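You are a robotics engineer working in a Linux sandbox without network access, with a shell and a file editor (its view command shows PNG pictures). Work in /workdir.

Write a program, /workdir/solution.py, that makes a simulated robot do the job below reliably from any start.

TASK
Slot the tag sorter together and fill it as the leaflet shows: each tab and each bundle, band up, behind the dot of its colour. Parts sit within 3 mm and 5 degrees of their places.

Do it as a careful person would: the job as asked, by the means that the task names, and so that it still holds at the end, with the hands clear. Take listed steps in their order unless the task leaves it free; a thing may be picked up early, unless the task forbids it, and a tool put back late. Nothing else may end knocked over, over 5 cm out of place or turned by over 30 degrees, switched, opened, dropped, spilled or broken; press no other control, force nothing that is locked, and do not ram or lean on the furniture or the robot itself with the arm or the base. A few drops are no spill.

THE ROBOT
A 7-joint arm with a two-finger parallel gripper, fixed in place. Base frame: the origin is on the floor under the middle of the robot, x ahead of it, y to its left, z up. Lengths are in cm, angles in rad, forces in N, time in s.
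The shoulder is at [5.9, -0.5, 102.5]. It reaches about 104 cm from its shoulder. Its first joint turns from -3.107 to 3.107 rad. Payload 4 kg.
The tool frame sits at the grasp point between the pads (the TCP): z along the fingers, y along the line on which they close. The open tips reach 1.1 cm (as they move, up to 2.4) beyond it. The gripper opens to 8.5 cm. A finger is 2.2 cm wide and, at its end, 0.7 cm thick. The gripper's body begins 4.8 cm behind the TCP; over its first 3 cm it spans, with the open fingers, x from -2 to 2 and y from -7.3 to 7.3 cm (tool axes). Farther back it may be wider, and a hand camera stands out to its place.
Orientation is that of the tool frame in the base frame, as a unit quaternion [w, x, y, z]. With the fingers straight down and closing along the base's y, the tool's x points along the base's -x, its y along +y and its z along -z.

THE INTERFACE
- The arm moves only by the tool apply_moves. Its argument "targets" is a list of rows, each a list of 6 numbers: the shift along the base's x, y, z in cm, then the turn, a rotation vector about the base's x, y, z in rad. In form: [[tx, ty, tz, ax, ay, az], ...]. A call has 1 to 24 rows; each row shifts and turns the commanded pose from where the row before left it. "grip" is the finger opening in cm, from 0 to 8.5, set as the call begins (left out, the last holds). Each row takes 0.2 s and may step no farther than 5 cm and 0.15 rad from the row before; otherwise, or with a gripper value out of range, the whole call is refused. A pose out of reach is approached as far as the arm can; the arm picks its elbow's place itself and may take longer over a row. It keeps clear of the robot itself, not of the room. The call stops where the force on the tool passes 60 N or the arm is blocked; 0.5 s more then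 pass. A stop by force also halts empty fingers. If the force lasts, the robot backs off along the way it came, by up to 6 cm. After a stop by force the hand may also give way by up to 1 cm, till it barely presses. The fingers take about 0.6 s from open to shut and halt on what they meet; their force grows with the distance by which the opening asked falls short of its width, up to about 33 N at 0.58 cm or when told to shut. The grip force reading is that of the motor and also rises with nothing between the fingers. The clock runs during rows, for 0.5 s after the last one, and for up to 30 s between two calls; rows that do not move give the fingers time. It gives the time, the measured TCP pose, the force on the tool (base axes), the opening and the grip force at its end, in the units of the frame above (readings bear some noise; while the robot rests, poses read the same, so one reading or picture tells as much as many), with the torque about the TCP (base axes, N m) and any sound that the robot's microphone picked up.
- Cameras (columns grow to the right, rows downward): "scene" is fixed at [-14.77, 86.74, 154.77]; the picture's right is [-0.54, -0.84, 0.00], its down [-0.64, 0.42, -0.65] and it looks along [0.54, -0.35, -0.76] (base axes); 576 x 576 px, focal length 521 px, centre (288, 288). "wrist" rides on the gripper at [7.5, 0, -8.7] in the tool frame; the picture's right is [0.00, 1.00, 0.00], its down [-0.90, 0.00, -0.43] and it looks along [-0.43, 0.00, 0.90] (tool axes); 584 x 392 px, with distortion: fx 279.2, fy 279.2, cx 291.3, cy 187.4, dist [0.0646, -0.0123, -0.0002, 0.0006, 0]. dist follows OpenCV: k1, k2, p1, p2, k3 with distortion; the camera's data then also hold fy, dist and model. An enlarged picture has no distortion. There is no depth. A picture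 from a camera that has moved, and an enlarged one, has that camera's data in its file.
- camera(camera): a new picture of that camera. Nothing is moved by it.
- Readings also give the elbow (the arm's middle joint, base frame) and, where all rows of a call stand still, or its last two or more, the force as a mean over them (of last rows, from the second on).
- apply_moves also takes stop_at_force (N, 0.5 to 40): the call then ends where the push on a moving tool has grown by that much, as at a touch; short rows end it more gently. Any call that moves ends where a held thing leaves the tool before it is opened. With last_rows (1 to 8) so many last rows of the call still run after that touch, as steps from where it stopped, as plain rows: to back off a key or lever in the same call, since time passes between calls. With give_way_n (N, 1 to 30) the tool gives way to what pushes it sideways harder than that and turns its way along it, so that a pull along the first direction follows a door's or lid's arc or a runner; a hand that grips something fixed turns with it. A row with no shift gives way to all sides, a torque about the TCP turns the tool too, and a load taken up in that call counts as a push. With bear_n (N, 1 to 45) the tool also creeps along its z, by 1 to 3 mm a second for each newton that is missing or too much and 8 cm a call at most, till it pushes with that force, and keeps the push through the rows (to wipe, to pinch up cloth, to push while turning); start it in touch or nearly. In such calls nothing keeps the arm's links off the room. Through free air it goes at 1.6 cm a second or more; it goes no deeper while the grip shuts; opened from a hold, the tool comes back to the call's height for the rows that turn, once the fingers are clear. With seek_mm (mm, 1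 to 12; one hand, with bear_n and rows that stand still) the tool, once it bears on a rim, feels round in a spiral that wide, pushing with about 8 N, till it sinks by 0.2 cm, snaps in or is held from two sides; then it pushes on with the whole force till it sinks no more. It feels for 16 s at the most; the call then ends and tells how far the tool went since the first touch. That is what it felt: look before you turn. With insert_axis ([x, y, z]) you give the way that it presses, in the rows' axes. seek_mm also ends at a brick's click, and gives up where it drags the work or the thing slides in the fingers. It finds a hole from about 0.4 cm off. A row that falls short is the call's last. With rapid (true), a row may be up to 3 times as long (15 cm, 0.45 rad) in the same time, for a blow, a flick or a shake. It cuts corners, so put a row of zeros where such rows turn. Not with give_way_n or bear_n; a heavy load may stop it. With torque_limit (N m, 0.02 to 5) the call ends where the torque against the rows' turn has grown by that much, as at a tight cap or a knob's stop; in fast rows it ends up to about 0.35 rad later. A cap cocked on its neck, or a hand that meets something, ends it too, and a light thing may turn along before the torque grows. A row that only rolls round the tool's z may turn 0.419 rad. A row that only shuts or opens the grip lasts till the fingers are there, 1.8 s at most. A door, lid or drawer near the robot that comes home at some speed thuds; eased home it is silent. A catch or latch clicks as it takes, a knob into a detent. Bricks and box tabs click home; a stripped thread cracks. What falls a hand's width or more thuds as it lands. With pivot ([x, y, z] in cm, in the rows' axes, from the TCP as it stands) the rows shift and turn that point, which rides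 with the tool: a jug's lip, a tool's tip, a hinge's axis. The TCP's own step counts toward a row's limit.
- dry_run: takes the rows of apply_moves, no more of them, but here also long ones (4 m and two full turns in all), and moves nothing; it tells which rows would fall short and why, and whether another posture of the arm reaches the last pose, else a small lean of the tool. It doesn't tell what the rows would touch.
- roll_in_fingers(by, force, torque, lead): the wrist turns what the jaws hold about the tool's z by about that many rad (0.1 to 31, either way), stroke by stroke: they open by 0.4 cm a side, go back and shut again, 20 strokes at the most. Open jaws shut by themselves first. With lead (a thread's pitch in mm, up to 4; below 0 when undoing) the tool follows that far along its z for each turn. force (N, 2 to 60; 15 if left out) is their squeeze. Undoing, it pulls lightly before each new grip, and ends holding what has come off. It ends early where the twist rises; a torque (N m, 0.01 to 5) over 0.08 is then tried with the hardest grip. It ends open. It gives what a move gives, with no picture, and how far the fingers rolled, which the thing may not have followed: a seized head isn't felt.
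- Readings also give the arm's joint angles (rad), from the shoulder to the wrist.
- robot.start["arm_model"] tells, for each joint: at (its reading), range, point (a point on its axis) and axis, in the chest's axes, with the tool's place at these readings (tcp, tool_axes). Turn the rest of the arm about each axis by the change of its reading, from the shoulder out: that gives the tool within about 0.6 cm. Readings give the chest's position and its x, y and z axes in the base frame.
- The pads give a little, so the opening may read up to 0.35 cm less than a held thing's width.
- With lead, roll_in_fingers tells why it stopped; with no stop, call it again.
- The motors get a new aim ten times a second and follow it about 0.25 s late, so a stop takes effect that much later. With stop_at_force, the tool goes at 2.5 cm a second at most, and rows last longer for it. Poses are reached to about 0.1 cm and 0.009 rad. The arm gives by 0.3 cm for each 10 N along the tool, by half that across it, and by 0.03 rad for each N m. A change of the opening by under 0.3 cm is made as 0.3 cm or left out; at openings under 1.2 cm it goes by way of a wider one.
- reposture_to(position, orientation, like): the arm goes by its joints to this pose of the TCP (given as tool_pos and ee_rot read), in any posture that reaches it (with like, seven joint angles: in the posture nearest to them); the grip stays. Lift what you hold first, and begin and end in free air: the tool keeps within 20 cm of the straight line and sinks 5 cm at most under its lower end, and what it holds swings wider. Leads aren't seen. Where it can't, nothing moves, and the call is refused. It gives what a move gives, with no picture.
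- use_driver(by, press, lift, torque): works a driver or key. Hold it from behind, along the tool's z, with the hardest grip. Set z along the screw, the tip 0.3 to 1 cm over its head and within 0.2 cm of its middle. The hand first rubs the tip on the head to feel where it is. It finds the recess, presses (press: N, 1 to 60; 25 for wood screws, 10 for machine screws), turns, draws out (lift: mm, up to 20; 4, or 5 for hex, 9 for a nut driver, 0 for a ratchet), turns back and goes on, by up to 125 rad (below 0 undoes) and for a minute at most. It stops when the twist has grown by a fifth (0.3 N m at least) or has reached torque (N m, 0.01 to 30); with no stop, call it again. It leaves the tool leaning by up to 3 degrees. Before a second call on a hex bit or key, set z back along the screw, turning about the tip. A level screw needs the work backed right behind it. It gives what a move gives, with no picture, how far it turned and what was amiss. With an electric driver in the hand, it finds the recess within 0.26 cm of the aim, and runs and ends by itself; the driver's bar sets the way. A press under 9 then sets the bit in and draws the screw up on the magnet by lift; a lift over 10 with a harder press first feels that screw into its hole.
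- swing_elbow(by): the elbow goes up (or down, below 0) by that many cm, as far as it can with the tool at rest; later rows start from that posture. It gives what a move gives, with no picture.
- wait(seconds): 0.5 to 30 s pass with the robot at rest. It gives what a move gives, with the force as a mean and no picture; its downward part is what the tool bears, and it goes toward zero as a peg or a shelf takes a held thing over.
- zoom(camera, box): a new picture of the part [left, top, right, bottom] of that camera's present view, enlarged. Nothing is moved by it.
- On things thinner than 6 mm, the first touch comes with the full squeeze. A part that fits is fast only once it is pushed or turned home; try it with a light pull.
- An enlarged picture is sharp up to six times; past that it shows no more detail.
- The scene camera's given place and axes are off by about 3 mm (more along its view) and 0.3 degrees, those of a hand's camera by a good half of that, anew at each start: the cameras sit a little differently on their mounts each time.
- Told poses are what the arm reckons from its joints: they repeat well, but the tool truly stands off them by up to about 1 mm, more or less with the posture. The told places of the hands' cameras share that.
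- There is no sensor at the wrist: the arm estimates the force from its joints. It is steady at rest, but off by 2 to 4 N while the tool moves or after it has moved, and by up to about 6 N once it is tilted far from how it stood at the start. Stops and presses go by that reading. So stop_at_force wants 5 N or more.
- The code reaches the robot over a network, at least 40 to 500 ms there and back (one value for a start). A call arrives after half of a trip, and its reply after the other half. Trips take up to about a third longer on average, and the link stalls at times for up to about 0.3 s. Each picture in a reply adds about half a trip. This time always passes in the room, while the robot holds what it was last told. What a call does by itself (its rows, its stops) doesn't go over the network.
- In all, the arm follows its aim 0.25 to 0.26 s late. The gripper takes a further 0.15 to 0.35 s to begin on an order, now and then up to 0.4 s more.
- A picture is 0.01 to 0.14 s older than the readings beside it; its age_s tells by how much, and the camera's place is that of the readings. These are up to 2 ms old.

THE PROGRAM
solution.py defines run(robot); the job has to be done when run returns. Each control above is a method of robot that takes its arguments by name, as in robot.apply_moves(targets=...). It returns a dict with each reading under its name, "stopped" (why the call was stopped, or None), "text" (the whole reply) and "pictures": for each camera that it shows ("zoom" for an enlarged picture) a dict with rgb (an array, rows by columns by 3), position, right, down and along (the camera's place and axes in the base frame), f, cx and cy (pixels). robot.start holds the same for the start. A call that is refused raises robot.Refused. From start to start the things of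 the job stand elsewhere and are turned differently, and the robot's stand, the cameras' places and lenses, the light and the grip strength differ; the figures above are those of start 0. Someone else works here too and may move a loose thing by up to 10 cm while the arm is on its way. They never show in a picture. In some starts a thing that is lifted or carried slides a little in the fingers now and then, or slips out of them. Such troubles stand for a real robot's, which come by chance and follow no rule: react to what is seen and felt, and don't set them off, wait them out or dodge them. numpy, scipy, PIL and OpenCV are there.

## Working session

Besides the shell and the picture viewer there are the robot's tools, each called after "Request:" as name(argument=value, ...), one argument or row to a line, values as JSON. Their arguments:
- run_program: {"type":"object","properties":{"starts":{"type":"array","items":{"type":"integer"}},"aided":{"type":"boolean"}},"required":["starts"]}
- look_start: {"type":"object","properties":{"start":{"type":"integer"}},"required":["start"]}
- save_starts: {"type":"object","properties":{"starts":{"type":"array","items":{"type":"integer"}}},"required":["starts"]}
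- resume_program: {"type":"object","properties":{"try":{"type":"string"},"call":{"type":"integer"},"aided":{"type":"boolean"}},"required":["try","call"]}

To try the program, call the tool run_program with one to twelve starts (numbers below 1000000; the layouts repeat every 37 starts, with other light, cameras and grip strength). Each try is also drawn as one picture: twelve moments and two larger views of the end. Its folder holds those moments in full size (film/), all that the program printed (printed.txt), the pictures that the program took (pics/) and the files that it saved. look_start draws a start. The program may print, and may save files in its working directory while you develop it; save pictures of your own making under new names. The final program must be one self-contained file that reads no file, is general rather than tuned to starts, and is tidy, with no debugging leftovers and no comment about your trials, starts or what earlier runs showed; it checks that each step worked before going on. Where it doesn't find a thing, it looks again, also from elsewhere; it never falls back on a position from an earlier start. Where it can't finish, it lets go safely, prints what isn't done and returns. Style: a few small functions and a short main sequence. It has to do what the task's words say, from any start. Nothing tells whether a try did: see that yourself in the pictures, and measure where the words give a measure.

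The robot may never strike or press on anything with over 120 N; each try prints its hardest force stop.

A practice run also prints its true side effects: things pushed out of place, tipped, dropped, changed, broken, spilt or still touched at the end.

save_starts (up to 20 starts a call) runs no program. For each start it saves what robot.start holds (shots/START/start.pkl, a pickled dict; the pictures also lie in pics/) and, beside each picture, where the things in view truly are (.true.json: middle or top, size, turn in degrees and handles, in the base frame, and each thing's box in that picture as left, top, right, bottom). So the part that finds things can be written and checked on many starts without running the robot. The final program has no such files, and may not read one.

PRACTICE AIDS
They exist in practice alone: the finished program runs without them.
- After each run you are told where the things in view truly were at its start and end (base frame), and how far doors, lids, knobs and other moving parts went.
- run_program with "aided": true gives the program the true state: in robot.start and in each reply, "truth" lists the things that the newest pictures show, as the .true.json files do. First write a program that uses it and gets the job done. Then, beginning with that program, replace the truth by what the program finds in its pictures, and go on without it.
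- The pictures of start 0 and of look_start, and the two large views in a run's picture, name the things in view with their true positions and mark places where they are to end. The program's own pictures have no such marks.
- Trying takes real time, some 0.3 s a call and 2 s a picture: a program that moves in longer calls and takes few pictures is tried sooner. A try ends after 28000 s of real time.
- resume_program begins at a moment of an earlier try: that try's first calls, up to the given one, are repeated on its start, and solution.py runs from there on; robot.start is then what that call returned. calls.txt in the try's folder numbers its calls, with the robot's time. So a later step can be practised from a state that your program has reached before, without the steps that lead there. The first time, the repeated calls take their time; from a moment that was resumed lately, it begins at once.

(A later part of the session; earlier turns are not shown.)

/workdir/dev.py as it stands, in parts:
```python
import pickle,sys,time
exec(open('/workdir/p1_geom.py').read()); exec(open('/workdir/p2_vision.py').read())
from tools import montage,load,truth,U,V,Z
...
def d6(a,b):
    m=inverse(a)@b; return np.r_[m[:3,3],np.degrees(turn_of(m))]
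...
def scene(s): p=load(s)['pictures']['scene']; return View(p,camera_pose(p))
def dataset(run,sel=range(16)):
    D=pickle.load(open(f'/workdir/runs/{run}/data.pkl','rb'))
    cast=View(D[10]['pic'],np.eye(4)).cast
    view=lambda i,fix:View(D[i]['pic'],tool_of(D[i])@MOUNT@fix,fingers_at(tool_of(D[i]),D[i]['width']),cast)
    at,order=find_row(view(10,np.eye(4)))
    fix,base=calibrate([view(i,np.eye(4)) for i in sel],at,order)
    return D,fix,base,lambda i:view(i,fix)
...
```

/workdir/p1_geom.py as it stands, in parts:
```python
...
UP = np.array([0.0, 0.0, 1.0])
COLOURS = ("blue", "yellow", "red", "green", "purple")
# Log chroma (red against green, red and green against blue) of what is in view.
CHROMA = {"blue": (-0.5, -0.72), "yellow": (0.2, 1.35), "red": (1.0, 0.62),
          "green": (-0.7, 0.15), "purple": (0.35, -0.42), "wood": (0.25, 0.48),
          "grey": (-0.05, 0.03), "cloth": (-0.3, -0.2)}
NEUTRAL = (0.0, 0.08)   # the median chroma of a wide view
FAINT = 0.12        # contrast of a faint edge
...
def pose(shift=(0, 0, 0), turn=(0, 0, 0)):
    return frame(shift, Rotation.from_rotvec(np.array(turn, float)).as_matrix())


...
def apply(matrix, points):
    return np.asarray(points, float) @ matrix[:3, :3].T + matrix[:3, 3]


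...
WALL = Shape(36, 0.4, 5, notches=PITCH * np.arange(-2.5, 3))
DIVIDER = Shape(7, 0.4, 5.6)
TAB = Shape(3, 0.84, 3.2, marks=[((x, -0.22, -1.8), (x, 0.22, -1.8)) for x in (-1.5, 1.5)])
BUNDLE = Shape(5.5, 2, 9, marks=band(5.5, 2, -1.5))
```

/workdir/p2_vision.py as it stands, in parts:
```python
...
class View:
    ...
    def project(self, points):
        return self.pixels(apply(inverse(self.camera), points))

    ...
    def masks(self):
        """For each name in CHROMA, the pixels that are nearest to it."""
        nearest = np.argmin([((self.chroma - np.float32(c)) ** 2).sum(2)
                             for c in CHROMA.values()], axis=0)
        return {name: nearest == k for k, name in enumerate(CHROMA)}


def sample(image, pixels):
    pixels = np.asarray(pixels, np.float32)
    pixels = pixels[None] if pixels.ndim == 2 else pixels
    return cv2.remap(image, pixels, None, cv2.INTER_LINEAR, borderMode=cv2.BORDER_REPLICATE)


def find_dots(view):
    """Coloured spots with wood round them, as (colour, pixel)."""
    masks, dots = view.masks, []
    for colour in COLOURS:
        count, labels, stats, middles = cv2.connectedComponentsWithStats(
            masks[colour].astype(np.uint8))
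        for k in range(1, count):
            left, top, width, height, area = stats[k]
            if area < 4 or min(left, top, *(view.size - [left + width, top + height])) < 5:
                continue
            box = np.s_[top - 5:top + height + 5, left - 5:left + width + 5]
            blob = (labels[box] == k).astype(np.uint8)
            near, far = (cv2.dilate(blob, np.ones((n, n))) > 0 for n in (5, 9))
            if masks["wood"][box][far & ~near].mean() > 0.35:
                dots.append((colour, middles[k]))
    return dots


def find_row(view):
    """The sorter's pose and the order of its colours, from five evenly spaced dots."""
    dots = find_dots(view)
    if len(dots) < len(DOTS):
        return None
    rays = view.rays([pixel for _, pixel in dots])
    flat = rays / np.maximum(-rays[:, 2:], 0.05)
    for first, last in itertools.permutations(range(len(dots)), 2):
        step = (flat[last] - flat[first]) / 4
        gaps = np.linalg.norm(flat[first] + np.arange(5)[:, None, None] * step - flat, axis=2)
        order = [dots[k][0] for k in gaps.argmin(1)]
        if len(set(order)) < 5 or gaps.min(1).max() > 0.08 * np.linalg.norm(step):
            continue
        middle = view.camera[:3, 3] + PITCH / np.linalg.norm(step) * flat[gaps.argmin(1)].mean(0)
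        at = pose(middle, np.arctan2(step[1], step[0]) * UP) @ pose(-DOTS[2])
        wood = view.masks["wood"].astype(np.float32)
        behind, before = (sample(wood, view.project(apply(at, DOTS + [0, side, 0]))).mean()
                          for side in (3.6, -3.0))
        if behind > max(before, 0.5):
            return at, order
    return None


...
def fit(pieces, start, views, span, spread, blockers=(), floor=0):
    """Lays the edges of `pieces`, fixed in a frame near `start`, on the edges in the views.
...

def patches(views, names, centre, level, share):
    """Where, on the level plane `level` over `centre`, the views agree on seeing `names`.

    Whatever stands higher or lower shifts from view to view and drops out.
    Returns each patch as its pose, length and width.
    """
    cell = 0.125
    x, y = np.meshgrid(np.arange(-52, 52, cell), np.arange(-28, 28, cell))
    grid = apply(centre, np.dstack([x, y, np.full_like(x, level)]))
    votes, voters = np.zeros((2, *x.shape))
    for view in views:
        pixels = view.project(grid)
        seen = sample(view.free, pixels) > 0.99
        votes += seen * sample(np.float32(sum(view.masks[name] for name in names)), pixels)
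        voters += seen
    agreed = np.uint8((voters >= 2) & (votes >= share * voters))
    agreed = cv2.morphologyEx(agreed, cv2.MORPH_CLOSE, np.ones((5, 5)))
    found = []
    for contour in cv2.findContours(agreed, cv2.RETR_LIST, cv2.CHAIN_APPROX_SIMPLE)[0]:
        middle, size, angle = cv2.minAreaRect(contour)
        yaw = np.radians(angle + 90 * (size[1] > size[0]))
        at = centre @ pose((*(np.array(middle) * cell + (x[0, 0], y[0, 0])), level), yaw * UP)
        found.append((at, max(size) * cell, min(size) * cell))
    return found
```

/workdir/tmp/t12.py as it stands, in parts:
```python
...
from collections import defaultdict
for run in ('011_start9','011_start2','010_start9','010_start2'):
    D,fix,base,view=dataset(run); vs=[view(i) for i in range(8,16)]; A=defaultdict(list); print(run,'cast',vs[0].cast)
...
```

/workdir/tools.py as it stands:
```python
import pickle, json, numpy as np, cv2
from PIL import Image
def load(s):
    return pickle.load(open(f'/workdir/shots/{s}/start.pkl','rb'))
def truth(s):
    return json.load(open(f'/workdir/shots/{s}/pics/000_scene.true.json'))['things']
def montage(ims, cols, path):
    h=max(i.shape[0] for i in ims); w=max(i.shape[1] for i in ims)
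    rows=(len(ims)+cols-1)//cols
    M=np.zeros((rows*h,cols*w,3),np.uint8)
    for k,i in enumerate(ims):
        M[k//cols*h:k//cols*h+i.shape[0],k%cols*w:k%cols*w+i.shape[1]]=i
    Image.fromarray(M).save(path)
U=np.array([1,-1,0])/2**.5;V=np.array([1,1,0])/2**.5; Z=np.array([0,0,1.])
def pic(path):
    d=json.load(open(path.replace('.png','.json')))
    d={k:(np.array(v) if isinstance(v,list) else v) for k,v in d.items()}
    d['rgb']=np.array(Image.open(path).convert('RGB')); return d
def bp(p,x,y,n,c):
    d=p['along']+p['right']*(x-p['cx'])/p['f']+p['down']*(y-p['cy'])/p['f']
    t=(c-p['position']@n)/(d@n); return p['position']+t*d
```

```bash
cd /workdir && python3 - <<'E'
s=open('p1_geom.py').read()
a=s.index('CHROMA = '); b=s.index('NEUTRAL =')
s=s[:a]+'''CHROMA = {"blue": (-0.45, -0.66), "yellow": (0.16, 0.98), "red": (0.8, 0.48),
          "green": (-0.62, 0.12), "purple": (0.28, -0.42), "wood": (0.2, 0.42),
          "pale": (0.07, 0.26), "grey": (-0.06, 0.03), "cloth": (-0.28, -0.2)}
'''+s[b:]
open('p1_geom.py','w').write(s)
s=open('p2_vision.py').read()
s=s.replace('''        return {name: nearest == k for k, name in enumerate(CHROMA)}''','''        lit = self.smooth.max(2) ** 2 > 55
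        return {name: lit & (nearest == k) for k, name in enumerate(CHROMA)}''')
s=s.replace('''    masks, dots = view.masks, []''','''    wood, dots = view.masks["wood"] | view.masks["pale"], []''').replace("            masks[colour].astype","            view.masks[colour].astype").replace('masks["wood"][box]','wood[box]')
s=s.replace('''wood = view.masks["wood"].astype(np.float32)''','''wood = np.float32(view.masks["wood"] | view.masks["pale"])''')
a=s.index('def patches')
s=s[:a]+'''def patches(views, names, centre, level, shape):
    """Poses of patches like the top of `shape`, on the plane `level` over `centre`.

    The views vote on where they see the colours `names` on that plane: what
    stands higher or lower shifts from view to view and drops out.
    """
    cell = 0.125
    x, y = np.meshgrid(np.arange(-52, 52, cell), np.arange(-28, 28, cell))
    grid = apply(centre, np.dstack([x, y, np.full_like(x, level - 0.2)]))
    votes, voters = np.zeros((2, *x.shape))
    for view in views:
        pixels = view.project(grid)
        seen = sample(view.free, pixels) > 0.99
        mask = cv2.dilate(np.float32(sum(view.masks[name] for name in names)), np.ones((3, 3)))
        votes += seen * sample(mask, pixels)
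        voters += seen
    widest = shape.thickness + 2.2
    disc = cv2.getStructuringElement(cv2.MORPH_ELLIPSE, (int(widest / cell) | 1,) * 2)
    for share in (0.95, 0.8, 0.6):
        agreed = np.uint8((voters >= 2) & (votes >= share * voters))
        agreed = cv2.morphologyEx(agreed, cv2.MORPH_CLOSE, np.ones((4, 4)))
        agreed = cv2.morphologyEx(agreed, cv2.MORPH_TOPHAT, disc)
        for contour in cv2.findContours(agreed, cv2.RETR_EXTERNAL, cv2.CHAIN_APPROX_SIMPLE)[0]:
            middle, size, angle = cv2.minAreaRect(contour)
            if abs(max(size) * cell - shape.length) < 1 + shape.length / 8 and min(size) * cell < widest:
                yaw = np.radians(angle + 90 * (size[1] > size[0]))
                middle = np.array(middle) * cell + (x[0, 0], y[0, 0])
                yield centre @ pose((*middle, level), yaw * UP)

'''
open('p2_vision.py','w').write(s)
E
cat > tmp/t10.py <<'E'
import sys; sys.path.insert(0,'/workdir')
from dev import *
rad=np.radians; I=np.eye(4)
print([s for s in range(40) if find_row(scene(s)) is None])
for run in ('011_start9','011_start2','010_start9','010_start2'):
    D,fix,base,view=dataset(run); vs=[view(i) for i in range(8,16)]; t=time.time()
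    for sh,names,top in [(WALL,['wood','pale',*COLOURS],3.2),(DIVIDER,['wood','pale',*COLOURS],3.8)]+[(TAB,[c],1.6) for c in COLOURS]+[(BUNDLE,[c],7.2) for c in COLOURS]:
        F=[]
        for at in patches(vs,names,base,top,sh):
            if any(np.linalg.norm(at[:3,3]-a[:3,3])<1.5 and q>.8 for a,q in F): continue
            F.append(fit([(sh,I)],at,vs,(.9,.7,.25*(sh is TAB),0,0,.6/sh.length),(1,1,.02+.3*(sh is TAB),.005,.005,.3),floor=base[2,3]-.5))
        print(sh.length,names[0][:2],' '.join('(%.0f,%.0f)%.2f'%(*d6(base,a)[:2],q) for a,q in F),end=' | ')
    print('\n',time.time()-t)
E
python3 tmp/t10.py
```

```text
[]
36 wo (-0,12)0.87 (-0,8)0.95 | 7 wo (-25,-1)0.96 (-33,-1)0.95 (-25,-5)0.98 (-33,-5)0.95 (-25,-9)0.90 (-34,-9)0.95 (18,0)0.54 (12,-9)0.63 | 3 bl (6,-10)0.94 | 3 ye (36,1)0.68 (-13,-9)0.96 (36,1)0.67 (36,1)0.68 | 3 re (50,3)0.62 (13,-10)0.93 (36,-12)0.60 (50,3)0.57 (36,-12)0.59 (50,3)0.65 | 3 gr (26,-5)0.64 (-6,-10)0.95 (26,-5)0.64 (26,-5)0.63 | 3 pu (-0,-10)0.93 (26,-11)0.57 (26,-11)0.49 (27,-9)0.67 | 5.5 bl (34,-4)0.88 | 5.5 ye (34,2)0.93 | 5.5 re (34,-10)0.92 | 5.5 gr (25,-4)0.93 | 5.5 pu (25,-10)0.96 | 
 4.33367133140564
36 wo (0,12)0.88 (0,8)0.94 | 7 wo (-25,-1)0.96 (-33,-1)0.94 (-25,-5)0.99 (-25,-9)0.87 (-28,-12)0.52 (-41,-11)0.05 (-37,5)0.33 (18,1)0.53 (-33,-9)0.95 (-28,-12)0.49 (-41,-11)0.05 (-12,5)0.53 (12,-9)0.71 (-34,-12)0.32 | 3 bl (6,-9)0.92 | 3 ye (36,1)0.72 (-11,-11)0.94 (36,1)0.72 (36,1)0.75 | 3 re (50,3)0.73 (13,-9)0.91 (36,-12)0.63 (50,3)0.66 (36,-12)0.64 (50,3)0.73 | 3 gr (26,-5)0.71 (-6,-9)0.93 (26,-5)0.70 (26,-5)0.68 | 3 pu (0,-10)0.94 (26,-10)0.65 | 5.5 bl (34,-4)0.89 | 5.5 ye (34,2)0.94 | 5.5 re (34,-10)0.96 | 5.5 gr (25,-4)0.94 | 5.5 pu (25,-10)0.92 | 
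 4.664421796798706
36 wo (0,12)0.84 (0,8)0.89 | 7 wo (-25,-1)0.95 (-33,-1)0.93 (-25,-5)0.95 (-33,-5)0.91 (-25,-9)0.87 (-33,-9)0.92 (18,1)0.52 (12,5)0.51 (12,-9)0.63 | 3 bl (6,-10)0.92 | 3 ye (36,1)0.64 (-13,-10)0.89 (36,1)0.67 (36,1)0.69 | 3 re (50,3)0.69 (13,-10)0.92 (36,-12)0.62 (50,3)0.67 (36,-12)0.62 (50,3)0.67 | 3 gr (-6,-10)0.91 (26,-5)0.74 (26,-5)0.71 | 3 pu (0,-9)0.91 (26,-11)0.56 (27,-9)0.66 | 5.5 bl (34,-4)0.84 | 5.5 ye (34,2)0.92 | 5.5 re (34,-10)0.92 | 5.5 gr (25,-4)0.94 | 5.5 pu (25,-10)0.94 | 
 4.268566846847534
36 wo (-0,12)0.88 (-0,8)0.95 | 7 wo (-25,-1)0.96 (-25,-5)0.96 (-25,-9)0.88 (-28,-12)0.52 (-1,-13)0.33 (-33,-1)0.97 (-17,1)0.56 (18,1)0.57 (-33,-9)0.92 (-12,5)0.56 (-36,6)0.47 (12,-9)0.64 | 3 bl (6,-10)0.94 | 3 ye (36,1)0.74 (-11,-11)0.96 (36,1)0.74 (36,1)0.76 | 3 re (50,3)0.65 (13,-10)0.92 (36,-12)0.66 (50,3)0.72 (36,-12)0.65 (50,3)0.65 | 3 gr (26,-5)0.70 (-6,-10)0.92 (26,-5)0.71 (26,-5)0.83 | 3 pu (-0,-10)0.91 (26,-11)0.60 | 5.5 bl (34,-4)0.90 | 5.5 ye (34,2)0.95 | 5.5 re (34,-9)0.92 | 5.5 gr (25,-4)0.95 | 5.5 pu (25,-9)0.94 | 
 4.4337379932403564
```

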